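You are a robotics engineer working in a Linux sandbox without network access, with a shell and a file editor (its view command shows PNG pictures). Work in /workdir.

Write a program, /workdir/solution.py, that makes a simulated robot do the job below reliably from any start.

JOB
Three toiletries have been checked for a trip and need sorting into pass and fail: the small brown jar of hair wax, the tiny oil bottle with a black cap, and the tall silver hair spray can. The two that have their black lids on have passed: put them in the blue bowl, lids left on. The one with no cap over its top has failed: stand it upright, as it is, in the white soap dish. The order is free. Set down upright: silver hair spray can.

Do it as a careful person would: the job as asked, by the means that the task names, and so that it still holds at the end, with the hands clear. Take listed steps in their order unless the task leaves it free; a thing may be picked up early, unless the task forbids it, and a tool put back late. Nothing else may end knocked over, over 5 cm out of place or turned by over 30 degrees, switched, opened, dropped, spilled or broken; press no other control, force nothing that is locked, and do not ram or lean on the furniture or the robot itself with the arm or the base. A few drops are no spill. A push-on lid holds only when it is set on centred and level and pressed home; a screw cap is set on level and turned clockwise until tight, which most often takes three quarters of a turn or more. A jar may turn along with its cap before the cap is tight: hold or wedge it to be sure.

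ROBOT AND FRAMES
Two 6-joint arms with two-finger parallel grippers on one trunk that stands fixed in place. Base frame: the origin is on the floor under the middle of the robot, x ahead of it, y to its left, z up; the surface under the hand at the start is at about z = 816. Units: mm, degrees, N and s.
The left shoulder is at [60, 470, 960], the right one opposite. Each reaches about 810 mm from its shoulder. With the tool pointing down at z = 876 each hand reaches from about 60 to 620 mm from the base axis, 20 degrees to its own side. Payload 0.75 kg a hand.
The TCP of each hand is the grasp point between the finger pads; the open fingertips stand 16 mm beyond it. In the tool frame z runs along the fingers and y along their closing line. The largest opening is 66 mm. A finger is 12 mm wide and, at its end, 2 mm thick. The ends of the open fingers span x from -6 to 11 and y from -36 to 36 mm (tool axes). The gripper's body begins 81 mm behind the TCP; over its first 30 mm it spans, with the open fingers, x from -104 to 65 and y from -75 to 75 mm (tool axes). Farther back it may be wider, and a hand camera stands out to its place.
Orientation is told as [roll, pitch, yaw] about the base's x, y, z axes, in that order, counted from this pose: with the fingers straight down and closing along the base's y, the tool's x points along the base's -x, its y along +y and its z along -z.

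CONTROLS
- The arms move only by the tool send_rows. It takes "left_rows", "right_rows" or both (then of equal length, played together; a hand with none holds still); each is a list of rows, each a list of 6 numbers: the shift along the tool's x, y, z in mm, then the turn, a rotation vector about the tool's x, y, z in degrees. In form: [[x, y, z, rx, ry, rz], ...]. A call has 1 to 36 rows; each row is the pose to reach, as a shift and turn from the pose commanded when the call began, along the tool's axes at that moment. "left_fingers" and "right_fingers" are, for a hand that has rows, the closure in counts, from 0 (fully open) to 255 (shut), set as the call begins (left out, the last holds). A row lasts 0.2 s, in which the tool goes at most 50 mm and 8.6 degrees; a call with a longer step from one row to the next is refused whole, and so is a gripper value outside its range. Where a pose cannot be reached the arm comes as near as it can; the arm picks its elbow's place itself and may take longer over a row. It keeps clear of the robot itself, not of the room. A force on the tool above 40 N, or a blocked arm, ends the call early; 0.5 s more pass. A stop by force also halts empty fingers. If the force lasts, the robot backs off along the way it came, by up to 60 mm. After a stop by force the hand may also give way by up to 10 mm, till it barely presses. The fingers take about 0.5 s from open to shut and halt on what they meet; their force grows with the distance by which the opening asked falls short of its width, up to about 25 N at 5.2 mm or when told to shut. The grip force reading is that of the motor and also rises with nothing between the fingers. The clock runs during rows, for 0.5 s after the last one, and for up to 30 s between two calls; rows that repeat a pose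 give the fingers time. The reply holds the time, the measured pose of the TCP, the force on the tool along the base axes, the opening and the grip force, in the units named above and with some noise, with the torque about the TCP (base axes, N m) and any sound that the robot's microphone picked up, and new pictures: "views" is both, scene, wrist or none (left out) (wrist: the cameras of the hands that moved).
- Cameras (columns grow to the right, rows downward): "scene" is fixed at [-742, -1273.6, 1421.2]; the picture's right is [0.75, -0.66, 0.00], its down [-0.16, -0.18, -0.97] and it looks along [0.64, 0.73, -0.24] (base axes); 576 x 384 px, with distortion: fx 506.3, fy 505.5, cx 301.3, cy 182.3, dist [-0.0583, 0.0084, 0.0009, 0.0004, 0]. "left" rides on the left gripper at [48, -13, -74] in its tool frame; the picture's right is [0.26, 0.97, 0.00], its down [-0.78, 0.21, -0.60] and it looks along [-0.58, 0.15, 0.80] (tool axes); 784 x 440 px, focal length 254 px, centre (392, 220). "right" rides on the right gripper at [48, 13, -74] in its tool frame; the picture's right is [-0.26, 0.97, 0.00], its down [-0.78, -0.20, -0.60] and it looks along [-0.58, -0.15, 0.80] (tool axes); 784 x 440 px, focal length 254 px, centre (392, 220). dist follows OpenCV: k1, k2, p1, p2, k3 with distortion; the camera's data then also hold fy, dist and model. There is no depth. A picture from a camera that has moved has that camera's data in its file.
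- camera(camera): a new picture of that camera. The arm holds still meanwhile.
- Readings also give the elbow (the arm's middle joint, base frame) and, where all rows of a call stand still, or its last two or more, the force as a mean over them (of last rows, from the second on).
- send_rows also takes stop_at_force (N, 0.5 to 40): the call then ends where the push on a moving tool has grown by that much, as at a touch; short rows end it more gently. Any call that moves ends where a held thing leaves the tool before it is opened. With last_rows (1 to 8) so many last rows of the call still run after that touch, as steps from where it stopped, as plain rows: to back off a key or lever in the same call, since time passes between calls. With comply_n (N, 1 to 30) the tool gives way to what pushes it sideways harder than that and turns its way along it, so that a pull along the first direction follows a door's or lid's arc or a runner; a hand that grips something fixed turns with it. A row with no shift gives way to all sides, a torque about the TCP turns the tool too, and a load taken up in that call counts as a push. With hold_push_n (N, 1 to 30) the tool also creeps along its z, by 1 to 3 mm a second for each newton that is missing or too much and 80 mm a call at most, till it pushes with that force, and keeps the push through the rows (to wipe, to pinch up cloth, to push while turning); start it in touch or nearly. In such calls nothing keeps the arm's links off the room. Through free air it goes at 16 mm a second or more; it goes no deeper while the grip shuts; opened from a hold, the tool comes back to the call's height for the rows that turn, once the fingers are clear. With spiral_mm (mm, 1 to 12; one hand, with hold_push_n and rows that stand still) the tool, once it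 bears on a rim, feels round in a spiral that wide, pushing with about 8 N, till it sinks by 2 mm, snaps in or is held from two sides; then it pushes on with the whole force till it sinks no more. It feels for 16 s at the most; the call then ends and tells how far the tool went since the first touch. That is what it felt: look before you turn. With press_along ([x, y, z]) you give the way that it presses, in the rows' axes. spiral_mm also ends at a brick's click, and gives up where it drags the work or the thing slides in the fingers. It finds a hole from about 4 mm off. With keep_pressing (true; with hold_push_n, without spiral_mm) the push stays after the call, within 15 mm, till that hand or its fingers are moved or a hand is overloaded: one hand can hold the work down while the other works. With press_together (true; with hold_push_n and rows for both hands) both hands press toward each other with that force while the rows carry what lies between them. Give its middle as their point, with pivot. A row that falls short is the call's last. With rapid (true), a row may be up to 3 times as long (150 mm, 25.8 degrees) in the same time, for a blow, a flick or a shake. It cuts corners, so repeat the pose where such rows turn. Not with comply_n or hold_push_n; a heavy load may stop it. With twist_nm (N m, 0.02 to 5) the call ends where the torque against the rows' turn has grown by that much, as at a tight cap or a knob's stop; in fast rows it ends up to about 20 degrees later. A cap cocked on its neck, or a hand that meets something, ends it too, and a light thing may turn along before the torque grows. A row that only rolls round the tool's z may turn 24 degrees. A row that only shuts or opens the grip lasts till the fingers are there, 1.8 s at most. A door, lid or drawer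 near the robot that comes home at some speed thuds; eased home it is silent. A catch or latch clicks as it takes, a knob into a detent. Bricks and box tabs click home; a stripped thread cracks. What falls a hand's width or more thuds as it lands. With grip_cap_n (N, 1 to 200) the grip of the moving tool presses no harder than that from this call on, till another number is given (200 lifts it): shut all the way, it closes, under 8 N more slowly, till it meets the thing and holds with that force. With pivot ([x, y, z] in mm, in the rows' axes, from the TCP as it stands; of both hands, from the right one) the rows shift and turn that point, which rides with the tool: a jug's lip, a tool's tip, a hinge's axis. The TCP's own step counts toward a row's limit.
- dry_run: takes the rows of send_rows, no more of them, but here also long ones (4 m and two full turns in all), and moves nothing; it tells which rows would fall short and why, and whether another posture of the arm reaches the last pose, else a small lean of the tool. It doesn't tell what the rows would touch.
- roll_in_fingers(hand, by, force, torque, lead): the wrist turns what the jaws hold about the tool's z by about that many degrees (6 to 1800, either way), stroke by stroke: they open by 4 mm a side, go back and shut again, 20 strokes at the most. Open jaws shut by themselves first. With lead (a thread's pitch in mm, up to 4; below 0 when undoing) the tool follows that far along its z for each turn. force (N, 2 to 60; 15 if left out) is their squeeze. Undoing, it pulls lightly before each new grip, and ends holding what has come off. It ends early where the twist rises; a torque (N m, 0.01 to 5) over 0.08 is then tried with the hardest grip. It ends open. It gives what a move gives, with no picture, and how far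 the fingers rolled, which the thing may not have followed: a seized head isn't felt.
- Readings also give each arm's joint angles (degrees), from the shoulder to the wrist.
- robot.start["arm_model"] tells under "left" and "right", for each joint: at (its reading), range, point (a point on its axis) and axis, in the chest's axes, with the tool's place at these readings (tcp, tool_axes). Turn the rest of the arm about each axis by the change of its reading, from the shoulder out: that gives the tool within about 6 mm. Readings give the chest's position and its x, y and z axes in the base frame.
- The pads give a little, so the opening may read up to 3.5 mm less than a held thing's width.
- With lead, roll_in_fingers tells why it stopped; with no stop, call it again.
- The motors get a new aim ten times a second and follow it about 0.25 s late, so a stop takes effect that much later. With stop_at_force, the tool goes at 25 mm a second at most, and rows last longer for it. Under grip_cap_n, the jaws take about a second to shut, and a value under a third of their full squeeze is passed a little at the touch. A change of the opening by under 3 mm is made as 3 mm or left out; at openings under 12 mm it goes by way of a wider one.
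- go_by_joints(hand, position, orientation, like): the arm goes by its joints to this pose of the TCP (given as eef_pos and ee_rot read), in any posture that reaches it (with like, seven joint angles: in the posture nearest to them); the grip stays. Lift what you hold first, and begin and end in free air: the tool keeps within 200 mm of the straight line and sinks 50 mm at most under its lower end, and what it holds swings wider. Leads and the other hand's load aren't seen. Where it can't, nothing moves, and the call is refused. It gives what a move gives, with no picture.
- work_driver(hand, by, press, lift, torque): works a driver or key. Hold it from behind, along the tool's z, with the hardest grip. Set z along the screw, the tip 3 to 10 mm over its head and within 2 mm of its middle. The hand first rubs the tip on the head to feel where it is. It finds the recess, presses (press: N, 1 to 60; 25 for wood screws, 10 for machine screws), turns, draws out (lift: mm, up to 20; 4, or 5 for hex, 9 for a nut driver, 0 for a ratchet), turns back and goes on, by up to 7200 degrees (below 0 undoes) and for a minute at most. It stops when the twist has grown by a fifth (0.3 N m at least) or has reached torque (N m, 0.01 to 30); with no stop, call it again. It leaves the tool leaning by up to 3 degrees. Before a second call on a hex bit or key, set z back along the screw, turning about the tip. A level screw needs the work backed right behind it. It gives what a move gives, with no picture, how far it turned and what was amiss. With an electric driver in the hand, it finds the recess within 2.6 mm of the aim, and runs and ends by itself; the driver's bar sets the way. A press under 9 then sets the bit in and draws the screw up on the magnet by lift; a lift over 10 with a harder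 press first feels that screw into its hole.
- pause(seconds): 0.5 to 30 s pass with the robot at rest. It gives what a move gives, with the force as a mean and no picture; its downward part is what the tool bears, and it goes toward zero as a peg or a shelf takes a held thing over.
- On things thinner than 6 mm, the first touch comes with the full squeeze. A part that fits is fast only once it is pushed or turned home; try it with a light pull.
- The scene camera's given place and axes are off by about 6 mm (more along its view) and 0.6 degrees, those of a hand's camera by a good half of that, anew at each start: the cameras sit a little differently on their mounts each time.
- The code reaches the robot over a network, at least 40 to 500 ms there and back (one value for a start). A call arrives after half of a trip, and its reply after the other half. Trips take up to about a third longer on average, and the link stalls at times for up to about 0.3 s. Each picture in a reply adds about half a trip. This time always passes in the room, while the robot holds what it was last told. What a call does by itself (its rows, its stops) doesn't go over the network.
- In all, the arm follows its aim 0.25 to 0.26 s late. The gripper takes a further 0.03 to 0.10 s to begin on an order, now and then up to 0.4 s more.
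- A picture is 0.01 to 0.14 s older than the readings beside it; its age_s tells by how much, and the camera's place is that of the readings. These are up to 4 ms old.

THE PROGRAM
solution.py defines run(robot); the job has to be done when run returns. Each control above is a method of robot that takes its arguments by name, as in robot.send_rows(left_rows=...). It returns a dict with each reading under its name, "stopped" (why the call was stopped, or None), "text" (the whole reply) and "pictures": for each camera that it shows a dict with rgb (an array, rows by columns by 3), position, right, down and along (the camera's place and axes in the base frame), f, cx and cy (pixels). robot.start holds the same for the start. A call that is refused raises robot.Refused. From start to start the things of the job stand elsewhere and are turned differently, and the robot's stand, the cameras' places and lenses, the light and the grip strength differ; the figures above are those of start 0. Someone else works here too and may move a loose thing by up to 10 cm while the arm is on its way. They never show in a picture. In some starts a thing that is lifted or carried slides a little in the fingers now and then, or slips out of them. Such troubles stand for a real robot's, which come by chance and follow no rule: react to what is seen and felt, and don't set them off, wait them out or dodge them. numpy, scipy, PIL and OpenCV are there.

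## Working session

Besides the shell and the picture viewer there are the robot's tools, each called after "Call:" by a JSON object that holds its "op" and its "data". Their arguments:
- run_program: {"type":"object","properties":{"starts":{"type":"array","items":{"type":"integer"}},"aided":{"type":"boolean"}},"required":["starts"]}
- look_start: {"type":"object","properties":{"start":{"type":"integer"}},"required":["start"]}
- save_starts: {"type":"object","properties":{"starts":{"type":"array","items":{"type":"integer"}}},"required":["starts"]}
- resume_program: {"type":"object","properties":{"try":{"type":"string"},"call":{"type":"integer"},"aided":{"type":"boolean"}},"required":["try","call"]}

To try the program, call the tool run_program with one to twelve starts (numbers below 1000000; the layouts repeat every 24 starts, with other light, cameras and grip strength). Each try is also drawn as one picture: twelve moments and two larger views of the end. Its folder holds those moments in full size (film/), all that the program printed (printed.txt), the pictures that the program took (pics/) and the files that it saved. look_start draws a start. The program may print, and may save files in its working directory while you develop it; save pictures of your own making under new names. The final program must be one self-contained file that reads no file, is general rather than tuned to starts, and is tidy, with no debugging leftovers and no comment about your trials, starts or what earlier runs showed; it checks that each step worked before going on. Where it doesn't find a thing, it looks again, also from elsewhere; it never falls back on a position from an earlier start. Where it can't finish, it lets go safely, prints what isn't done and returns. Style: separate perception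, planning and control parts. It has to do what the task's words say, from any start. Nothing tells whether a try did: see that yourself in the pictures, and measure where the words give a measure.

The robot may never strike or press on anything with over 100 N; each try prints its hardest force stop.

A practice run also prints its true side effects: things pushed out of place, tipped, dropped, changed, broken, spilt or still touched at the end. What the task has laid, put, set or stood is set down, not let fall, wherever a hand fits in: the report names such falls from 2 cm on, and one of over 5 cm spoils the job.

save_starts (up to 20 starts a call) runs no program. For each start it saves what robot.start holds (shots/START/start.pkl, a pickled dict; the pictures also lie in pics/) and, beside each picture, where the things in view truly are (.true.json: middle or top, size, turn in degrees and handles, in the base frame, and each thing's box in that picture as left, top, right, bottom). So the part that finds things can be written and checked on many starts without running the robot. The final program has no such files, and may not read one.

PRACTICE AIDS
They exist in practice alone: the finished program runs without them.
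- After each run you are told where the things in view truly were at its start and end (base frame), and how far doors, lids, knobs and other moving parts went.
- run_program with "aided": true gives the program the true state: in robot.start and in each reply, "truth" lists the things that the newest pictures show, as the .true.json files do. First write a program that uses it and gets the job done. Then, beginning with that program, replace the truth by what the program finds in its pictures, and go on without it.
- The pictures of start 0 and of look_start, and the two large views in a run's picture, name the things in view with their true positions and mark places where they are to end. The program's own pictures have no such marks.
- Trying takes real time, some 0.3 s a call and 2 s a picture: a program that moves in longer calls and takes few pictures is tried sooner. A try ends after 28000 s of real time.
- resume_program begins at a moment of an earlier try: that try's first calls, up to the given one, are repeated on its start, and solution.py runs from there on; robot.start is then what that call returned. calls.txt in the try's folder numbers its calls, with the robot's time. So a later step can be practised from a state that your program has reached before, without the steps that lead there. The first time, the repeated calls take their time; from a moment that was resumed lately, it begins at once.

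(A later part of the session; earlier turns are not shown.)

```bash
cd /workdir; cat src/60_job.py
```

```text
# ---------------------------------------------------------------- the job

class Job:
    ATTEMPTS = 7

    def __init__(self, robot):
        self.arms = [Arm(robot, hand) for hand in HANDS]
        self.scene = Scene()
        self.planner = Planner(self.scene)
        self.done = set()
        self.attempts = dict.fromkeys(GOALS, 0)

    def look(self, arm, *wanted, fallen=False):
        """Takes a picture and learns from it about the arm, its load and the scene; tells if it shows what is wanted."""
        shot = arm.shoot()
        view = arm.calibration.view(shot)
        if arm.load:
            arm.in_hand = find_held(view, arm.load, arm.in_hand, arm.calibration.mount)
            self.scene.note(arm.load, arm.pose @ arm.in_hand, 0.0)
            view = view.without([self.scene.solid(arm.load)])
        arm.view = view.seen_from(arm.calibration.learn(shot, view))
        seen = self.scene.update(arm.view, [shape for shape in SHAPES if shape is not arm.load], wanted, fallen)
        return all(shape in seen for shape in wanted)

    def park(self, arm):
        goal = park_pose(arm.side)
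        if np.linalg.norm(arm.miss(goal)) > 60:
            arm.move(*self.planner.route(arm, goal))

    def travel(self, arm, goal):
        for other in self.arms:
            if other is not arm:
                self.park(other)
        arm.move(*self.planner.route(arm, goal))

    def view_from_above(self, point, *wanted):
        arm = min(self.arms, key=lambda arm: np.linalg.norm(point - arm.linkage.shoulder))
        vantage = self.planner.vantage(arm, point, SAFE_Z + 35)
        if vantage is None:
            return False
        self.travel(arm, vantage)
        return self.look(arm, *wanted, fallen=True)

    def survey(self):
        for arm in self.arms:
            arm.move(self.planner.at_height(arm, arm.pose, SAFE_Z + 50))
        for arm in self.arms:
            shots = []
            for pose in survey_poses(arm.side):
                arm.move(pose)
                shots.append(arm.shoot())
            arm.calibration.begin(shots)
            arm.calibration.shift = self.scene.offset_of([arm.calibration.view(shot) for shot in shots])
            for shot in shots:
                self.scene.update(arm.calibration.view(shot), SHAPES)

    def find(self, shape):
        """Looks from place to place till the thing is surely seen, first where it seems to be."""
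        poses = self.scene.poses
        spots, visited = search_spots(poses[shape][:3, 3] if shape in poses else WORK_MIDDLE), []
        while not self.scene.sure(shape):
            if shape in poses:
                spots.insert(0, shape.middle(poses[shape]))
            spots = [spot for spot in spots if all(np.linalg.norm((spot - other)[:2]) > 45 for other in visited)]
            if not spots:
                self.attempts[shape if shape in GOALS else CAN] += 0
                raise Setback(f"the {shape.name} is nowhere to be seen")
            visited.append(spots[0])
            self.view_from_above(spots[0], shape)

    def pick(self, arm, shape, grasp):
        def tool():
            return grasp.tool(self.scene.poses[shape])

        clear = 40 if lies(self.scene.poses[shape]) else max(40, shape.height - grasp.height)
        self.travel(arm, hover_over(tool()))
        arm.grip(opening_for(shape))
        for standoff in (None, clear + 70, clear + 24):
            aimed = tool()
            if standoff:
                arm.move(backed(aimed, standoff), pace=arm.CARRY)
            if not self.look(arm, shape) and standoff:
                self.scene.doubt(shape)
            if not self.scene.sure(shape) or apart(tool(), aimed) > 28:
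                raise Setback(f"the {shape.name} is not where it was")
        arm.settle(backed(tool(), clear + 18), (3, 1.2, 6))
        arm.move(tool(), pace=arm.SLOW)
        if not arm.settle(tool(), (4, 4, 4)):
            raise Setback(f"the fingers did not get round the {shape.name}")
        arm.grip(0)
        if abs(arm.opening - shape.width) > 7:
            self.scene.doubt(shape)
            raise Setback(f"the fingers did not close on the {shape.name}")
        arm.take(shape, grasp.in_hand(arm.pose, self.scene.poses[shape]))
        self.scene.trust[shape] = 0.0
        arm.move(shifted(arm.pose, MARGIN * UP), pace=arm.SLOW)
        self.check_hold(arm)

    def check_hold(self, arm, *wanted):
        seen = self.look(arm, *wanted)
        if not arm.holds_well():
            raise Setback(f"the {arm.load.name} has slid in the fingers")
        return seen

    def choose_berth(self, arm, target):
        berth = self.planner.berth(arm, arm.load, arm.in_hand, target)[1]
        if berth is None:
            raise Setback(f"there is no way to set the {arm.load.name} down")
        return berth

    def over(self, arm, berth):
        """The tool's pose above the berth, with the load clear of the support's rim."""
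        pose = berth.pose(self.scene, arm.load, arm.in_hand)
        rim = self.scene.solid(berth.support)[:, 2].max() if berth.support else COUNTER_Z + 6
        return shifted(pose @ np.linalg.inv(arm.in_hand), (rim + MARGIN + 1 - carry(pose, arm.load.surface)[:, 2].min()) * UP)

    def approach(self, arm, target):
        """Carries the load to the side of its support, and takes a good look at that."""
        support = target.support
        lookout = self.planner.lookout(arm, self.over(arm, self.choose_berth(arm, target)), support)
        self.travel(arm, lookout)
        if not self.check_hold(arm, support, *self.scene.contents(support)) and not self.scene.sure(support):
            raise Setback(f"the {support.name} is not where it was")

    def put(self, arm, target):
        """Sets the load down, and lets go only when it bears where it should."""
        def tool():
            return berth.tool(self.scene, arm.load, arm.in_hand)

        wanted = [target.support] if target.support else []
        for _ in range(3):
            berth = self.choose_berth(arm, target)
            self.travel(arm, self.over(arm, berth))
            bears = False
            for least in (20, -25, None):
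                self.look(arm, *wanted)
                if not all(map(self.scene.sure, wanted)):
                    raise Setback(f"the {target.support.name} is not where it was")
                if bears or least is None or apart(tool(), arm.pose) > 25:
                    break
                bears = arm.lower(tool(), least)
            pose, aim = arm.pose @ arm.in_hand, tool() @ arm.in_hand
            if bears and np.linalg.norm((pose - aim)[:3, 3]) < 13 and abs(tilt_of(pose) - tilt_of(aim)) < 5:
                return self.release(arm)
        raise Setback(f"the {arm.load.name} did not come to rest")

    def release(self, arm):
        shape, arm.load = arm.load, None
        self.scene.note(shape, arm.pose @ arm.in_hand, SURE)
        arm.grip(opening_for(shape))
        arm.move(backed(arm.pose, 100), pace=arm.SLOW)
        arm.grip(FULL_OPENING)

    def set_aside(self, arm):
        self.look(arm)
        pose = arm.pose @ arm.in_hand
        self.put(arm, Target(near=arm.load.middle(pose), lying=lies(pose)))

    def let_go(self, arm):
        """Lowers the load onto whatever is under it."""
        arm.lower(arm.load.rested(arm.pose @ arm.in_hand) @ np.linalg.inv(arm.in_hand), -25)
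        self.release(arm)

    @staticmethod
    def withdraw(arm):
        arm.grip(FULL_OPENING)
        if arm.pose[2, 3] < SAFE_Z - 20:
            arm.move(backed(arm.pose, 60), hover_over(arm.pose), pace=arm.CARRY)

    @staticmethod
    def attempt(step, *arguments):
        try:
            step(*arguments)
        except Setback as setback:
            print(f"Setback: {setback}.")
            return False
        return True

    def recover(self):
        for arm in self.arms:
            for step in (self.set_aside, self.set_aside, self.let_go, self.let_go):
                if arm.load:
                    self.attempt(step, arm)
            if not arm.load:
                self.attempt(self.withdraw, arm)

    def inspect(self, shape):
        """Notes from a fresh picture whether the thing is in its goal."""
        self.done.discard(shape)
        if not self.view_from_above(shape.middle(self.scene.poses[shape]), shape, GOALS[shape]):
            self.scene.doubt(shape)
            raise Setback(f"the {shape.name} is not where it was left")
        if self.scene.in_goal(shape):
            self.done.add(shape)

    def advance(self, shape):
        """Makes the next move with this thing, and looks at what came of it."""
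        self.find(shape)
        self.find(GOALS[shape])
        if not self.scene.in_goal(shape):
            errand = self.planner.errand(self.arms, shape)
            if errand is None:
                self.scene.doubt(shape)
                raise Setback(f"there is no way to take the {shape.name}")
            arm, grasp, target = errand
            self.pick(arm, shape, grasp)
            if target.support:
                self.approach(arm, target)
            self.put(arm, target)
        self.inspect(shape)

    def next_thing(self):
        """The jar goes before the bottle; the tall can first if it stands nearer to them than its dish does.

        What has failed several times waits for the others.
        """
        def nearness(shape):
            return min(apart(poses[shape], poses[other]) for other in (JAR, BOTTLE))

        poses = self.scene.poses
        can_last = all(shape in poses for shape in SHAPES) and nearness(CAN) > nearness(DISH) and self.scene.sure(CAN)
        order = (JAR, BOTTLE, CAN) if can_last else (CAN, JAR, BOTTLE)
        pending = [shape for shape in order if shape not in self.done and self.attempts[shape] < self.ATTEMPTS]
        return min(pending, key=lambda shape: self.attempts[shape] > 3, default=None)

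    def sort(self):
        while (shape := self.next_thing()) is not None:
            self.attempts[shape] += 1
            if not self.attempt(self.advance, shape):
                self.recover()

    def do(self):
        if self.attempt(self.survey):
            self.sort()
            for shape in GOALS:
                if shape in self.done:
                    self.attempt(self.inspect, shape)
            self.sort()
        for arm in self.arms:
            self.attempt(self.park, arm)


def run(robot):
    job = Job(robot)
    job.do()
    for shape, goal in GOALS.items():
        print(f"{'Done' if shape in job.done else 'NOT DONE'}: the {shape.name} in the {goal.name}.")
```

```bash
cd /workdir; cat src/50_control.py; cat src/40_planning.py
```

```text
# ---------------------------------------------------------------- control

class Setback(Exception):
    """A step did not work out."""


class Arm:
    """Moves an arm to true poses. Its joints are soft and stick, so the pose that is sent leads the one wanted."""

    SAG = np.array([[0, 0.16, -0.21, 0, 0, 0], [0, 0.18, 0.10, 0, 0, 0]])
    FRICTION = np.array([[0.1, 0.75, 0.4, 0.1, 0.2, 0.1], [0, 0.14, 0.08, 0, 0, 0]])
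    FAST, CARRY, SLOW = 26.0, 16.0, 7.0

    def __init__(self, robot, hand):
        start = robot.start
        self.robot, self.hand, self.side = robot, hand, 1 if hand == "left" else -1
        self.linkage = Linkage(start["arm_model"][hand], pose_of(start["chest position"]))
        self.load = self.in_hand = self.view = self._hold = None
        self._read(start)
        self.sent, self.bias, self.dragged = self.reading, np.zeros(6), np.zeros(6)
        self.calibration = Calibration(self.linkage, Shot(start["pictures"][hand], self.reading, self.opening))

    @property
    def pose(self):
        return self.calibration.true(self.reading)

    def leeway(self, tool):
        angles = self.calibration.angles_for(tool)
        return min(self.linkage.leeway(angles), self.linkage.leeway(angles + self.calibration.offsets))

    def heading_to(self, point):
        return heading_of(point - self.linkage.shoulder)

    def _read(self, reply):
        rotation = Rotation.from_euler("xyz", reply[f"{self.hand}_ee_rot"], degrees=True).as_matrix()
        self.reading = pose_of(reply[f"{self.hand}_eef_pos"], rotation @ FINGERS_DOWN)
        self.opening, self.upthrust = reply[f"{self.hand}_gripper_width"], reply[f"{self.hand}_force"][2]

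    def _send(self, poses, **options):
        steps = np.linalg.inv(self.sent) @ np.array(poses)
        rows = np.c_[steps[:, :3, 3], rotvec_of(steps[:, :3, :3])].round(3).tolist()
        try:
            reply = self.robot.send_rows(**{f"{self.hand}_rows": rows}, **options)
        except self.robot.Refused as refusal:
            raise Setback(f"the {self.hand} arm refused a move: {refusal}") from refusal
        self._read(reply)
        self.sent = self.reading if reply["stopped"] else poses[-1]
        if self.load and self.opening < 0.55 * self.load.width:
            lost, self.load = self.load, None
            raise Setback(f"the {lost.name} slipped out of the fingers")
        if reply["stopped"]:
            raise Setback(f"the {self.hand} arm stopped: {reply['stopped']}")
        return reply

    def _dead_band(self, angles):
        """By how much the sent angles lead the read ones at rest: the middle and the half width of the range."""
        stretch = np.linalg.norm((self.linkage.pose(angles)[:3, 3] - self.linkage.shoulder)[:2]) / 100 - 4
        return [1, stretch] @ self.SAG + self.bias, [1, stretch] @ self.FRICTION

    def way(self, start, goal, parts):
        """Poses on the straight way from start to goal; the tool turns as its joints would have it."""
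        first, last = self.calibration.angles_for(start), self.calibration.angles_for(goal)
        return [pose_of(start[:3, 3] + part * (goal - start)[:3, 3],
                        self.linkage.pose(first + part * (last - first) + self.calibration.offsets)[:3, :3]) for part in parts]

    def _leg(self, start, goal, pace):
        """The way in steps of a row, eased at both ends."""
        poses = self.way(start, goal, np.linspace(0, 1, 9))
        turning = 8 * max(np.linalg.norm(rotvec_of(a[:3, :3].T @ b[:3, :3])) for a, b in zip(poses, poses[1:]))
        count = int(np.ceil(max(np.linalg.norm((goal - start)[:3, 3]) / pace, turning / 4, 0.1))) + 1
        return self.way(start, goal, 0.5 - 0.5 * np.cos(np.pi * np.arange(1, count + 1) / count))

    def move(self, *waypoints, pace=None):
        pace = pace or (self.CARRY if self.load else self.FAST)
        corners = [self.pose]
        for waypoint in waypoints:
            if not np.allclose(waypoint, corners[-1], atol=1e-3):
                corners.append(waypoint)
        angles = self.linkage.angles(self.reading)
        middle, half = self._dead_band(angles)
        lead = self.linkage.angles(self.sent) - angles - middle
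        side = np.where(self.dragged, self.dragged, np.clip(lead / half, -1, 1))
        self.bias = self.bias + lead - side * half
        poses, last_corner = [], angles
        for start, goal in zip(corners, corners[1:]):
            last_corner = angles
            for tool in self._leg(start, goal, pace):
                before, angles = angles, self.calibration.angles_for(tool)
                side = np.clip(side + (angles - before) / 0.1, -1, 1)
                middle, half = self._dead_band(angles)
                poses.append(self.linkage.pose(angles + middle + side * half))
        self.dragged = np.zeros(6)
        for first in range(0, len(poses), 36):
            self._send(poses[first:first + 36])
        self.dragged = np.where((self.linkage.angles(self.reading) - last_corner) * side > 0.1, np.sign(side), 0)

    def miss(self, goal):
        """From the tool to the goal, along the tool's axes."""
        return carry(np.linalg.inv(self.pose), goal[:3, 3])

    def settle(self, goal, tolerance):
        """Corrects the pose till it is within tolerance (along the tool's x, y, z) of the goal; tells whether it is."""
        for _ in range(4):
            if np.all(np.abs(self.miss(goal)) < tolerance):
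                return True
            self.move(goal, pace=self.SLOW)
        return np.all(np.abs(self.miss(goal)) < tolerance)

    def lower(self, goal, least):
        """Lowers the load toward the pose at which it should bear, to no less than so far above that.

        Tells whether it bears: then the arm stalls and feels it.
        """
        free = []
        for _ in range(60):
            height = self.pose[2, 3] - goal[2, 3]
            if height < least + 1:
                break
            step = np.clip((height - 4) / 3, 2, 8)
            self.move(shifted(goal, (height - step) * UP), pace=self.SLOW)
            sunk = height - (self.pose[2, 3] - goal[2, 3])
            firmly = 3.0 if self.load is CAN or height > 4 else 1.0
            if free and sunk < 0.5 * step and self.upthrust > np.percentile(free, 60) + firmly:
                return True
            free.append(self.upthrust)
        return False

    def grip(self, opening):
        if abs(opening - self.opening) > 1:
            self._send([self.sent] * 3, **{f"{self.hand}_fingers": round(255 * (1 - opening / FULL_OPENING))})

    def take(self, shape, in_hand):
        self.load, self.in_hand, self._hold = shape, in_hand, (self.opening, carry(np.linalg.inv(in_hand), PAD_MIDDLE))

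    def holds_well(self):
        """Whether the load is still held about as it was taken."""
        opening, point = self._hold
        return abs(self.opening - opening) < 1.5 and np.linalg.norm(carry(self.in_hand, point) - PAD_MIDDLE) < 20

    def shoot(self):
        reply = self._send([self.sent], views="wrist")
        return Shot(reply["pictures"][self.hand], self.reading, self.opening)


# ---------------------------------------------------------------- planning

SAFE_Z = COUNTER_Z + CAN.height + 48
COUNTER_SPOTS = grid(np.array([360.0, 20.0, COUNTER_Z]), (60, 360, 0), 20.0)
MARGIN = 14.0
FINGER_SECTIONS = ((16, -2, 9, 3), (3, -6, 12, 7), (-10, -11, 15, 12), (-24, -16, 17, 19),
                   (-36, -20, 17, 35), (-50, -25, 17, 42), (-66, -25, 17, 42))
HAND_BODY = np.array([[x, y, z] for x in np.linspace(-104, 65, 8) for y in np.linspace(-75, 75, 7)
                      for z in (-81, -135, -190, -245)]
                     + [[x, y, z] for x, z in ((64, -61), (82, -82)) for y in (-35, 0, 35)])


def hand_points(opening):
    """Points all over the gripper, in the tool frame."""
    fingers = [[x, side * (opening / 2 + y), z] for z, low, high, thick in FINGER_SECTIONS
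               for x in (low, high) for y in (0, thick / 2, thick) for side in (-1, 1)]
    return np.vstack([fingers, HAND_BODY])


def opening_for(shape):
    return min(shape.width + 20, FULL_OPENING)


def park_pose(side):
    return pose_of([295, 420 * side, 1135], tool_rotation(0, 0))


def survey_poses(side):
    return [pose_of([x, 55 + 215 * side, z], tool_rotation(0, lean)) for x, z, lean in ((320, 1165, 17), (270, 1180, -3))]


def search_spots(near):
    return sorted(grid(WORK_MIDDLE - [25, 0, 0], (100, 400, 0), 100.0), key=lambda spot: np.linalg.norm(spot - near))


def hover_over(tool):
    """The pose, back along the fingers and then up, at which the hand clears the tallest thing."""
    hover = backed(tool, np.clip((SAFE_Z - tool[2, 3]) / max(-tool[2, 2], 0.1), 140, 140 + 80 * tool[2, 2] ** 4))
    return shifted(hover, max(0, SAFE_Z - hover[2, 3]) * UP)


def approach_to(tool):
    return [backed(tool, by) for by in (0, 15, 35, 60, 90, 140)] + [hover_over(tool)]


def cheapest(options):
    """Of (cost, option) pairs the cheapest one; (inf, None) if there is none that can be had."""
    return min((pair for pair in options if pair[0] < np.inf), key=lambda pair: pair[0], default=(np.inf, None))


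@dataclass
class Grasp:
    """A way to take a thing: the tool's heading and lean, and the distance from the thing's foot."""
    heading: float
    lean: float
    height: float

    def tool(self, pose):
        heading = self.heading
        if lies(pose):
            axis = heading_of(pose[:3, 2])
            heading = axis + 180 * round((heading - axis) / 180)
        point = carry(pose, self.height * UP)
        point[2] = max(point[2], COUNTER_Z + 23)
        rotation = tool_rotation(heading, self.lean)
        return pose_of(point - rotation @ PAD_MIDDLE, rotation)

    def in_hand(self, tool, pose):
        """The thing's pose in the tool frame once the pads have centred it and turned its axis into their plane."""
        pose = np.linalg.inv(tool) @ pose
        axis = unit(pose[:3, 2] * [1, 0, 1])
        rotation = turn(np.degrees(np.cross(pose[:3, 2], axis))) @ pose[:3, :3]
        return pose_of(carry(pose, self.height * UP) * [1, 0, 1] - self.height * axis, rotation)


@dataclass
class Target:
    """Where a thing is to go: on a support, or (None) on the counter near a point; upright, or else lying."""
    support: Shape = None
    near: np.ndarray = None
    lying: bool = False


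@dataclass
class Berth:
    """A way to set a thing down: on what, where from the middle of that, the tool's heading, and how far tipped ahead."""
    support: Shape
    offset: np.ndarray
    heading: float
    tip: float

    def pose(self, scene, shape, in_hand):
        upright = righted(tool_rotation(0, 45) @ in_hand[:3, :3])
        facing = heading_of((upright @ in_hand[:3, :3].T)[:, 1]) - 90
        rotation = turn(self.heading * UP) @ turn([0, self.tip, 0]) @ turn(-facing * UP) @ upright
        base = scene.poses[self.support][:3, 3] if self.support else COUNTER_Z * UP
        return shape.rested(pose_of(base + self.offset - shape.height / 2 * rotation[:, 2], rotation), self.support, base)

    def tool(self, scene, shape, in_hand):
        return self.pose(scene, shape, in_hand) @ np.linalg.inv(in_hand)


class Planner:
    """Chooses poses and ways for an arm that keep within its reach and clear of the things."""

    def __init__(self, scene):
        self.scene = scene

    def errand(self, arms, shape):
        """The arm, grasp and target for the thing's next move, or None.

        It goes to its goal if it can; else it is brought nearer, stood up, or laid so that it can be stood up.
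        """
        pose, goal = self.scene.poses[shape], GOALS[shape]
        middle = shape.middle(pose)
        if lies(pose):
            handy = np.array([350, np.clip(middle[1], -150, 150), COUNTER_Z])
            targets = [Target(near=middle), Target(near=handy, lying=True)]
        else:
            targets = [Target(goal), Target(near=(middle + self.scene.poses[goal][:3, 3]) / 2)]
        grasps = {arm: self._grasps(arm, shape) for arm in arms}
        for target in targets:
            errand = cheapest(self._transfer(arm, shape, grasps[arm], target) for arm in arms)[1]
            if errand:
                return errand
        return None

    def _transfer(self, arm, shape, grasps, target):
        pose, best, tried = self.scene.poses[shape], (np.inf, None), set()
        for cost, grasp in grasps:
            kind = grasp.lean, lies(pose) and grasp.heading
            if cost < best[0] and kind not in tried:
                tried.add(kind)
                cost += self.berth(arm, shape, grasp.in_hand(grasp.tool(pose), pose), target, best[0] - cost)[0]
                best = cheapest([best, (cost, (arm, grasp, target))])
        return best

    def _strain(self, arm, tools, points, but):
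        """How flat these poses are, and how near they bring joints to their limits and the points to things."""
        leeway, lean = np.inf, 180 - tilt_of(tools[0])
        if lean > 75:
            return np.inf
        for tool in tools:
            leeway = min(leeway, arm.leeway(tool))
            if leeway < 2:
                return np.inf
        swept = np.vstack([carry(tool, points) for tool in tools])
        gaps = self.scene.gaps(swept, but)
        if min(gaps.values(), default=np.inf) < 3 or swept[:, 2].min() < COUNTER_Z:
            return np.inf
        low = swept[swept[:, 2] < COUNTER_Z + CLUTTER_HEIGHT]
        return (3 * max(0, 12 - leeway) + 2 * max(0, lean - 54) + 40 * (self.scene.heights(low) < 0).any()
                + sum(4 * max(0, (30 if shape is CAN else MARGIN) - gap) for shape, gap in gaps.items()))

    def _grasps(self, arm, shape):
        """The ways in which the arm can take the thing, the easiest first, each with its cost."""
        pose, points = self.scene.poses[shape], hand_points(opening_for(shape))
        ahead = arm.heading_to(shape.middle(pose))
        if lies(pose):
            heights = np.arange(40, 141, 20) if shape is CAN else [shape.grip - 8]
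            options = [(0.4 * abs(lean) + abs(height - 0.55 * shape.height), Grasp(heading_of(pose[:3, 2]) + back, lean, height))
                       for back in (0, 180) for lean in range(-42, 43, 6) for height in heights]
        else:
            options = [(0.4 * abs(aside) + abs(lean - 12), Grasp(ahead + aside, lean, shape.grip))
                       for aside in range(-90, 91, 15) for lean in range(0, 55, 6)]
        rated = []
        for cost, grasp in options:
            rated.append((cost + self._strain(arm, approach_to(grasp.tool(pose)), points, [shape]), grasp))
        return sorted((pair for pair in rated if pair[0] < np.inf), key=lambda pair: pair[0])

    def _offsets(self, arm, shape, target):
        """Places for the thing, each with its cost. The first in the bowl leaves room for the next."""
        if target.support is DISH:
            return [(0, np.zeros(3))]
        if target.support is BOWL:
            centre = self.scene.poses[BOWL][:3, 3]
            ahead = arm.heading_to(centre)
            if not self.scene.contents(BOWL):
                return [(3 * abs(out - 44 + shape.radius), out * level(ahead)) for out in range(2, 34, 4)]
            places = [(2 * out + 0.1 * abs(aside), out * level(ahead + 180 + aside))
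                      for out in range(0, 56, 2) for aside in range(-180, 180, 15)]
            rooms = [self.scene.room((centre + place + 35 * UP)[None], [shape, BOWL]) - shape.radius for _, place in places]
            return [(cost + 8 * max(0, 5 - room), place) for (cost, place), room in zip(places, rooms) if 1 < room < 9]
        spots = np.vstack([target.near * [1, 1, 0] + COUNTER_Z * UP, COUNTER_SPOTS])
        rooms = np.minimum(self.scene.clutter_gaps(spots), [self.scene.room(spot[None] + 20 * UP, [shape]) for spot in spots])
        return [(0.5 * np.linalg.norm((spot - target.near)[:2]) + max(0, 45 - room), spot * [1, 1, 0])
                for spot, room in zip(spots, rooms - shape.radius) if room > 10]

    def berth(self, arm, shape, in_hand, target, limit=np.inf):
        """The cost of the easiest way to set the held thing down, if it is under the limit, and that way."""
        base = self.scene.poses[target.support][:3, 3] if target.support else np.zeros(3)
        if target.lying:
            turns = [(abs(angle_between(aside, 90 - tip) - 120), aside, tip)
                     for aside in range(-180, 180, 15) for tip in (90, -90)]
        else:
            tips = (0, 7, 14) if target.support is BOWL else (0,)
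            turns = [(0.4 * abs(aside) + 3 * tip, aside, tip) for aside in range(-180, 180, 15) for tip in tips]
        offsets = self._offsets(arm, shape, target)
        least = cheapest(offsets)[0]
        options = sorted(((cost - least + more, offset, aside, tip) for cost, offset in offsets for more, aside, tip in turns),
                         key=lambda option: option[0])
        points, best = hand_points(opening_for(shape)), (np.inf, None)
        for cost, offset, aside, tip in options[:2500]:
            if cost >= min(best[0], limit):
                break
            berth = Berth(target.support, offset, arm.heading_to(base + offset) + aside, tip)
            tool = berth.tool(self.scene, shape, in_hand)
            tools = [tool, shifted(tool, 35 * UP), shifted(tool, 80 * UP), backed(tool, 40), backed(tool, 100)]
            cost += self._strain(arm, tools, points, [shape])
            if cost < best[0] and target.lying:
                regrasp = Grasp(heading_of((tool @ in_hand)[:3, 2]), -33, shape.grip - 8).tool(tool @ in_hand)
                cost += self._strain(arm, approach_to(regrasp), points, [shape])
            if cost < best[0]:
                solid = carry(tool @ in_hand, shape.surface)
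                if self.scene.room(solid, [shape, target.support]) > 1 and (target.support or self.scene.clutter_gaps(solid).min() > 10):
                    best = cost, berth
        return best

    def lookout(self, arm, tool, support):
        """A pose like this one but beside the support, near the arm's way, with the support and its contents in view."""
        solids = [self.scene.solid(shape) for shape in (support, *self.scene.contents(support))]
        points = np.vstack([hand_points(arm.opening), carry(arm.in_hand, arm.load.surface)])
        options = []
        for heading in range(0, 360, 15):
            option = shifted(tool, (support.radius + arm.load.radius + 25) * level(heading))
            view = arm.view.seen_from(option @ arm.calibration.mount)
            unseen = sum(1 - view.shows(solid).mean() for solid in solids)
            options.append((400 * unseen + apart(option, arm.pose) + self._strain(arm, [option], points, [arm.load]), option))
        return cheapest(options + [(1e6, tool)])[1]

    def vantage(self, arm, point, height):
        """A pose with the tool at this height from which the camera has the point in clear view, or None."""
        for lean in range(4, 61, 4):
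            rotation = tool_rotation(arm.heading_to(point), lean)
            sight, camera = rotation @ turn([0, -11, 0])[:, 2], rotation @ arm.calibration.mount[:3, 3]
            tool = pose_of(point + sight * (height + camera[2] - point[2]) / sight[2] - camera, rotation)
            if arm.leeway(tool) > 8 and tool[0, 3] < COUNTER_CELLS[:, 0].max() - 70:
                return tool
        return None

    @staticmethod
    def at_height(arm, tool, height):
        """The pose at this height, drawn in toward the shoulder as far as the arm needs."""
        tool = shifted(tool, (height - tool[2, 3]) * UP)
        inward = -level(arm.heading_to(tool[:3, 3]))
        options = (shifted(tool, by * inward) for by in range(0, 200, 10))
        return next((option for option in options if arm.leeway(option) > 2), tool)

    def route(self, arm, goal):
        """To a height, across, and on to the goal: an empty hand over all things, a load as low as clears them."""
        start = arm.pose
        if not arm.load:
            height = max(start[2, 3], goal[2, 3], SAFE_Z)
            return [self.at_height(arm, start, height), self.at_height(arm, goal, height), goal]
        points = np.vstack([hand_points(arm.opening), carry(arm.in_hand, arm.load.surface)])
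        for height in np.arange(min(start[2, 3], goal[2, 3]), SAFE_Z + 150, 3):
            ends = self.at_height(arm, start, height), self.at_height(arm, goal, height)
            swept = np.vstack([carry(tool, points) for tool in arm.way(*ends, np.linspace(0, 1, 16))])
            low = swept[swept[:, 2] < COUNTER_Z + CLUTTER_HEIGHT + MARGIN]
            if (self.scene.heights(low) > MARGIN - 1).all() and self.scene.room(swept, [arm.load]) > MARGIN - 1:
                break
        return [*ends, goal]
```

```bash
cd /workdir; cat src/10_geometry.py src/15_linkage.py src/20_shapes.py
```

```text
"""Sort three toiletries: the lidded two into the bowl, the open spray can upright into the soap dish.

The parts, in order: geometry, shapes, perception, planning, control, and the job itself.
Lengths are in mm and angles in degrees; a pose is a 4 x 4 matrix in the base frame.
"""
import copy
from dataclasses import dataclass

import cv2
import numpy as np
from scipy import ndimage, spatial
from scipy.spatial.transform import Rotation

COUNTER_Z = 816.0
HANDS = ("left", "right")
UP = np.array([0.0, 0.0, 1.0])


# ---------------------------------------------------------------- geometry

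def pose_of(position=(0, 0, 0), rotation=None):
    pose = np.eye(4)
    pose[:3, 3] = position
    if rotation is not None:
        pose[:3, :3] = rotation
    return pose


def turn(rotvec):
    return Rotation.from_rotvec(rotvec, degrees=True).as_matrix()


def rotvec_of(rotation):
    return Rotation.from_matrix(rotation).as_rotvec(degrees=True)


def turn_about(point, rotation):
    return pose_of(point - rotation @ point, rotation)


def shifted(pose, by):
    return pose_of(pose[:3, 3] + by, pose[:3, :3])


def backed(tool, by):
    """The tool's pose drawn back along its fingers."""
    return shifted(tool, -by * tool[:3, 2])


def carry(pose, points):
    return points @ pose[:3, :3].T + pose[:3, 3]


def unit(vectors):
    return vectors / np.maximum(np.linalg.norm(vectors, axis=-1, keepdims=True), 1e-9)


def level(heading):
    return np.array([np.cos(np.radians(heading)), np.sin(np.radians(heading)), 0.0])


def heading_of(vector):
    return np.degrees(np.arctan2(vector[1], vector[0]))


def tilt_of(pose):
    return np.degrees(np.arccos(np.clip(pose[2, 2], -1, 1)))


def righted(rotation):
    """The rotation, tipped the shortest way till its z is upright."""
    return turn(unit(np.cross(rotation[:, 2], UP)) * tilt_of(rotation)) @ rotation


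def apart(a, b):
    """The distance between two poses as seen from above."""
    return np.linalg.norm(a[:2, 3] - b[:2, 3])


def lies(pose):
    return tilt_of(pose) > 45


def angle_between(a, b):
    return abs((a - b + 180) % 360 - 180)


def ramp(value, low, high):
    return np.clip((value - low) / (high - low), 0, 1)


FINGERS_DOWN = np.diag([-1.0, 1.0, -1.0])


def tool_rotation(heading, lean):
    """Fingers down and closing level, then leaning so that they point toward the heading."""
    return turn(heading * UP) @ turn([0, -lean, 0]) @ FINGERS_DOWN


# ---------------------------------------------------------------- planning

class Linkage:
    """An arm's geometry. Its angles: swing, upper arm's rise, elbow bend, forearm roll, wrist bend, tool roll."""

    def __init__(self, model, chest):
        points, readings, ranges = (np.array(model[key], float) for key in ("point", "at", "range"))
        shoulder, elbow, wrist = points[[1, 3, 5]]
        self.shoulder = carry(chest, shoulder)
        self.upper, self.fore, self.hand = (np.linalg.norm(b - a) for a, b in
                                            ((shoulder, elbow), (elbow, wrist), (wrist, np.array(model["tcp"]))))
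        rise = np.degrees(np.arcsin((elbow - shoulder)[2] / self.upper))
        bend = np.degrees(np.arccos(unit(elbow - shoulder) @ unit(wrist - elbow)))
        self.low = np.array([-110, rise + readings[1] - ranges[1, 1], 12, -100, 10, ranges[6, 0] + 15])
        self.high = np.array([110, 150, bend - readings[3] + ranges[3, 1], 100, ranges[5, 1], ranges[6, 1] - 15])

    def angles(self, pose):
        to_wrist = pose[:3, 3] - self.hand * pose[:3, 2] - self.shoulder
        swing = np.arctan2(to_wrist[1], to_wrist[0])
        bend = np.arccos(np.clip((to_wrist @ to_wrist - self.upper ** 2 - self.fore ** 2) / (2 * self.upper * self.fore), -1, 1))
        rise = (np.arctan2(to_wrist[2], np.hypot(*to_wrist[:2]))
                + np.arctan2(self.fore * np.sin(bend), self.upper + self.fore * np.cos(bend)))
        own = self._forearm(swing, rise - bend).T @ pose[:3, :3]
        roll, wrist = np.arctan2(own[1, 2], own[0, 2]), np.arccos(np.clip(own[2, 2], -1, 1))
        return np.degrees([swing, rise, bend, roll, wrist, np.arctan2(own[2, 1], -own[2, 0])])

    def pose(self, angles):
        swing, rise, bend = np.radians(angles[:3])
        forearm = self._forearm(swing, rise - bend)
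        rotation = forearm @ Rotation.from_euler("ZYZ", angles[3:], degrees=True).as_matrix()
        position = self.upper * self._forearm(swing, rise)[:, 2] + self.fore * forearm[:, 2] + self.hand * rotation[:, 2]
        return pose_of(self.shoulder + position, rotation)

    def axes(self, angles):
        """The turn of the tool for one degree at each joint, as columns."""
        rotation = self.pose(angles)[:3, :3]
        return np.array([rotvec_of(self.pose(angles + step)[:3, :3] @ rotation.T) for step in np.eye(6)]).T

    @staticmethod
    def _forearm(swing, rise):
        """Axes of a link: x below it, y to its left, z along it."""
        (c, s), (cr, sr) = (np.cos(swing), np.sin(swing)), (np.cos(rise), np.sin(rise))
        return np.array([[c * sr, -s, c * cr], [s * sr, c, s * cr], [-cr, 0, sr]])

    def leeway(self, angles):
        """Degrees left to the nearest limit of a joint; below zero the pose is out of reach."""
        return min((angles - self.low).min(), (self.high - angles).min())

# ---------------------------------------------------------------- shapes

class Shape:
    """A thing of the job. Its own frame has the origin in the middle of its foot, and z along its axis."""

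    radius = height = 0.0
    surface = np.zeros((1, 3))

    def middle(self, pose):
        return pose[:3, 3] + self.height / 2 * pose[:3, 2]

    def rested(self, pose, support=None, base=COUNTER_Z * UP):
        """The pose raised or lowered till the thing rests on the support that stands at base, or on the counter."""
        points = carry(pose, self.surface) - base
        floor = support.floor_at(np.linalg.norm(points[:, :2], axis=1)) if support else 0.0
        return shifted(pose, (floor - points[:, 2]).max() * UP)

    def distance(self, points):
        """From these points (own frame) to the upright hull of the thing; below zero inside."""
        beyond = np.c_[self.beside(points[:, :2]), np.abs(points[:, 2] - self.height / 2) - self.height / 2]
        return np.linalg.norm(beyond.clip(min=0), axis=1) + beyond.max(axis=1).clip(max=0)

    def beside(self, places):
        return np.linalg.norm(places, axis=1) - self.radius

    def wall_distance(self, points):
        """From these points (own frame) to what would stop a hand."""
        return self.distance(points)


class RoundShape(Shape):
    """A body of revolution, given by its (radius, height) corners from the foot up.

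    colours: bands of its side as (name, from, to); the last one is also its top's.
    grip: the height at which to take it.
    """

    cue = "edge"
    yaws = (0,)

    def __init__(self, name, corners, colours, grip=None):
        self.name, self.colours, self.grip = name, colours, grip
        self.corners = np.array(corners, float)
        self.radius, self.height = self.corners.max(axis=0)
        heights = np.r_[self.corners[:, 1], np.arange(20, self.height, 20)]
        self.surface = np.array([self.radius_at(z) * level(heading) + z * UP
                                 for z in heights for heading in range(0, 360, 30)])
        self._samples = {}

    @property
    def width(self):
        return 2 * self.radius_at(self.grip)

    def radius_at(self, z):
        return np.interp(z, self.corners[:, 1], self.corners[:, 0], left=-1, right=-1)

    def outline(self, eye, step):
        """Points on the outline as seen from the eye, with their outward normals (own frame)."""
        far, azimuth = max(np.hypot(eye[0], eye[1]), 1e-3), np.arctan2(eye[1], eye[0])
        ring = np.vstack([[0, 0], self.corners, [0, self.height]])
        run = np.diff(ring, axis=0)
        out = unit(np.c_[run[:, 1], -run[:, 0]])
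        lift = out[:, 1] * (eye[2] - ring[:-1, 1]) - out[:, 0] * ring[:-1, 0]
        rows = []
        for i in range(len(run)):
            if abs(lift[i]) < out[i, 0] * far:
                angle = np.arccos(-lift[i] / (out[i, 0] * far))
                a, b = (np.array([r * np.cos(angle) - far, r * np.sin(angle), z - eye[2]]) for r, z in ring[i:i + 2])
                count = round(np.linalg.norm(np.cross(unit(a + b), b - a)) / step + 0.3)
                for part in (np.arange(count) + 0.5) / max(count, 1):
                    rows += [[*(ring[i] + part * run[i]), side * angle, *out[i]] for side in (-1, 1)]
            if i and run[i - 1, 0] * run[i, 1] > run[i - 1, 1] * run[i, 0]:
                count = max(8, round(2 * np.pi * ring[i, 0] / step))
                for angle in (np.arange(count) + 0.5) * 2 * np.pi / count:
                    a, b = out[i - 1:i + 1, 0] * far * np.cos(angle) + lift[i - 1:i + 1]
                    if a * b < 0:
                        rows.append([*ring[i], angle, *(abs(b) * out[i - 1] + abs(a) * out[i])])
        r, z, angle, out_r, out_z = np.array(rows).reshape(-1, 5).T
        cos, sin = np.cos(angle + azimuth), np.sin(angle + azimuth)
        points, normals = np.c_[r * cos, r * sin, z], unit(np.c_[out_r * cos, out_r * sin, out_z])
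        seen = ~self._hidden(points + 0.3 * normals, eye) & ~self._hidden(points + 0.3 * normals, eye, -1)
        return points[seen], normals[seen]

    def _hidden(self, points, eye, way=1):
        sight = points[:, None] + way * np.arange(1, 120, 1.5)[:, None] * unit(eye - points)[:, None]
        return (np.hypot(sight[..., 0], sight[..., 1]) < self.radius_at(sight[..., 2])).any(axis=1)

    def patches(self, eye):
        """Points of known colour on the side that faces the eye, and the names of these colours."""
        azimuth = np.arctan2(eye[1], eye[0])
        points, names = [], []
        for name, low, high in self.colours if np.hypot(eye[0], eye[1]) > self.radius + 0.2 * abs(eye[2]) else []:
            for z in np.linspace(low, high, 3):
                for angle in azimuth + np.radians([-45, 0, 45]):
                    r = self.radius_at(z) + 0.3
                    points.append([r * np.cos(angle), r * np.sin(angle), z])
                    names.append(name)
        name = self.colours[-1][0]
        for angle in np.radians([0, 90, 180, 270]):
            r = 0.6 * self.corners[-1, 0]
            points.append([r * np.cos(angle), r * np.sin(angle), self.height + 0.3])
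            names.append(name)
        points = np.array(points)
        seen = ~self._hidden(points, eye)
        return points[seen], [name for name, keep in zip(names, seen) if keep]

    def groups(self, eyes):
        """Sorts many viewpoints into like ones: yields their indices, one eye for all, and their azimuths."""
        offset = eyes - [0, 0, self.height / 2]
        reach = np.linalg.norm(offset, axis=1)
        slope = np.round(np.degrees(np.arccos(offset[:, 2] / reach)) / 4).astype(int)
        size = np.round(np.log(reach) / 0.25).astype(int)
        keys = 100 * slope + size
        for key in np.unique(keys):
            index = np.flatnonzero(keys == key)
            polar, distance = np.radians(4 * (key // 100)), np.exp(0.25 * (key % 100))
            if key not in self._samples:
                eye = np.array([distance * np.sin(polar), 0, distance * np.cos(polar) + self.height / 2])
                self._samples[key] = (*self.outline(eye, self.radius / 5), *self.patches(eye))
            yield index, self._samples[key], np.arctan2(eyes[index, 1], eyes[index, 0])


class BowlShape(RoundShape):
    """A round shape that is open at the top."""

    inside = np.array([(0, 7), (41, 7), (56, 18), (71, 42), (82, 70.5)])

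    def floor_at(self, radius):
        return np.interp(radius, *self.inside.T)

    def wall_distance(self, points):
        radii = np.arange(0, self.inside[-1, 0] + 0.1, 2.0)
        return np.hypot(np.hypot(points[:, :1], points[:, 1:2]) - radii, points[:, 2:] - self.floor_at(radii)).min(axis=1) - 2

    def holds(self, pose, shape, thing):
        place = carry(np.linalg.inv(pose), shape.middle(thing))
        return np.hypot(*place[:2]) < self.radius - 18 and place[2] < self.height + 15


class DishShape(Shape):
    """A shallow oblong dish, known by the thin bright lines of its rim and ribs."""

    name = "soap dish"
    cue = "ridge"
    yaws = range(0, 180, 9)
    half, corner = np.array([60.7, 43.1]), 24.0
    radius, height, floor = 68.0, 24.0, 10.0
    ribs, rib_half = (-30.9, -10.3, 10.3, 30.9), 21.0

    def __init__(self):
        rim = self.outline(200 * UP, 15.0)[0]
        self.surface = np.vstack([rim, rim * [1, 1, 0]])

    def beside(self, places):
        return np.linalg.norm((np.abs(places) - self.half + self.corner).clip(min=0), axis=1) - self.corner - 2

    def floor_at(self, radius):
        return np.full_like(radius, self.floor)

    def holds(self, pose, shape, thing):
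        foot = carry(np.linalg.inv(pose), thing[:3, 3])
        return tilt_of(thing) < 6 and np.all(np.abs(foot[:2]) < self.half - shape.radius - 10)

    def outline(self, eye, step):
        angle = np.radians(np.arange(0.5, 360, 1.0))
        circle = np.c_[np.cos(angle), np.sin(angle)]
        rim = np.sign(circle) * (self.half - self.corner) + self.corner * circle
        rim = np.vstack([rim, rim[:1]])
        way = np.r_[0, np.cumsum(np.linalg.norm(np.diff(rim, axis=0), axis=1))]
        here, ahead = (np.c_[[np.interp(np.arange(0, way[-1] - 1, step) + k, way, c) for c in rim.T]].T for k in (0, 0.5))
        points = [[*point, self.height] for point in here]
        tangents = [[*tangent, 0] for tangent in ahead - here]
        for x in self.ribs:
            for y in np.arange(-self.rib_half + step / 2, self.rib_half, step):
                points.append([x, y, self.floor])
                tangents.append([0, 1, 0])
        points = np.array(points)
        return points, unit(np.cross(tangents, eye - points))

    def patches(self, eye):
        points = np.array([[x, y, self.floor] for x in (-40, -20, 0, 20, 40) for y in (-15, 15)], float)
        return points, ["pale"] * len(points)

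    def groups(self, eyes):
        eye = eyes.mean(axis=0)
        yield np.arange(len(eyes)), (*self.outline(eye, 10.0), *self.patches(eye)), np.zeros(len(eyes))


JAR = RoundShape("hair wax jar", [(24, 0), (25.7, 2), (25.7, 56), (27.7, 56.1), (27.7, 70), (26.3, 71.6)],
                 [("warm", 15, 45), ("black", 60, 69)], grip=38)
BOTTLE = RoundShape("oil bottle", [(14, 0), (15.6, 2), (15.6, 45), (13.8, 50), (10.8, 54.5), (8.5, 57), (8.5, 64),
                                   (11.6, 64.1), (11.6, 80), (10.2, 81.6)],
                    [("warm", 10, 50), ("black", 68, 79)], grip=37)
CAN = RoundShape("hair spray can", [(22, 0), (23, 1.5), (23, 163), (21.8, 169), (17.9, 177.5), (13, 183),
                                    (13, 188), (1.7, 188.1), (1.7, 191), (7.5, 191.1), (7.5, 201), (6.3, 202.7)],
                 [("grey", 15, 75), ("grey", 100, 160), ("pale", 192, 199)], grip=132)
BOWL = BowlShape("blue bowl", [(35, 0), (58, 15), (74, 40), (84, 70.5)], [("blue", 30, 66)])
DISH = DishShape()

GOALS = {JAR: BOWL, BOTTLE: BOWL, CAN: DISH}
SHAPES = (JAR, CAN, BOTTLE, BOWL, DISH)
```

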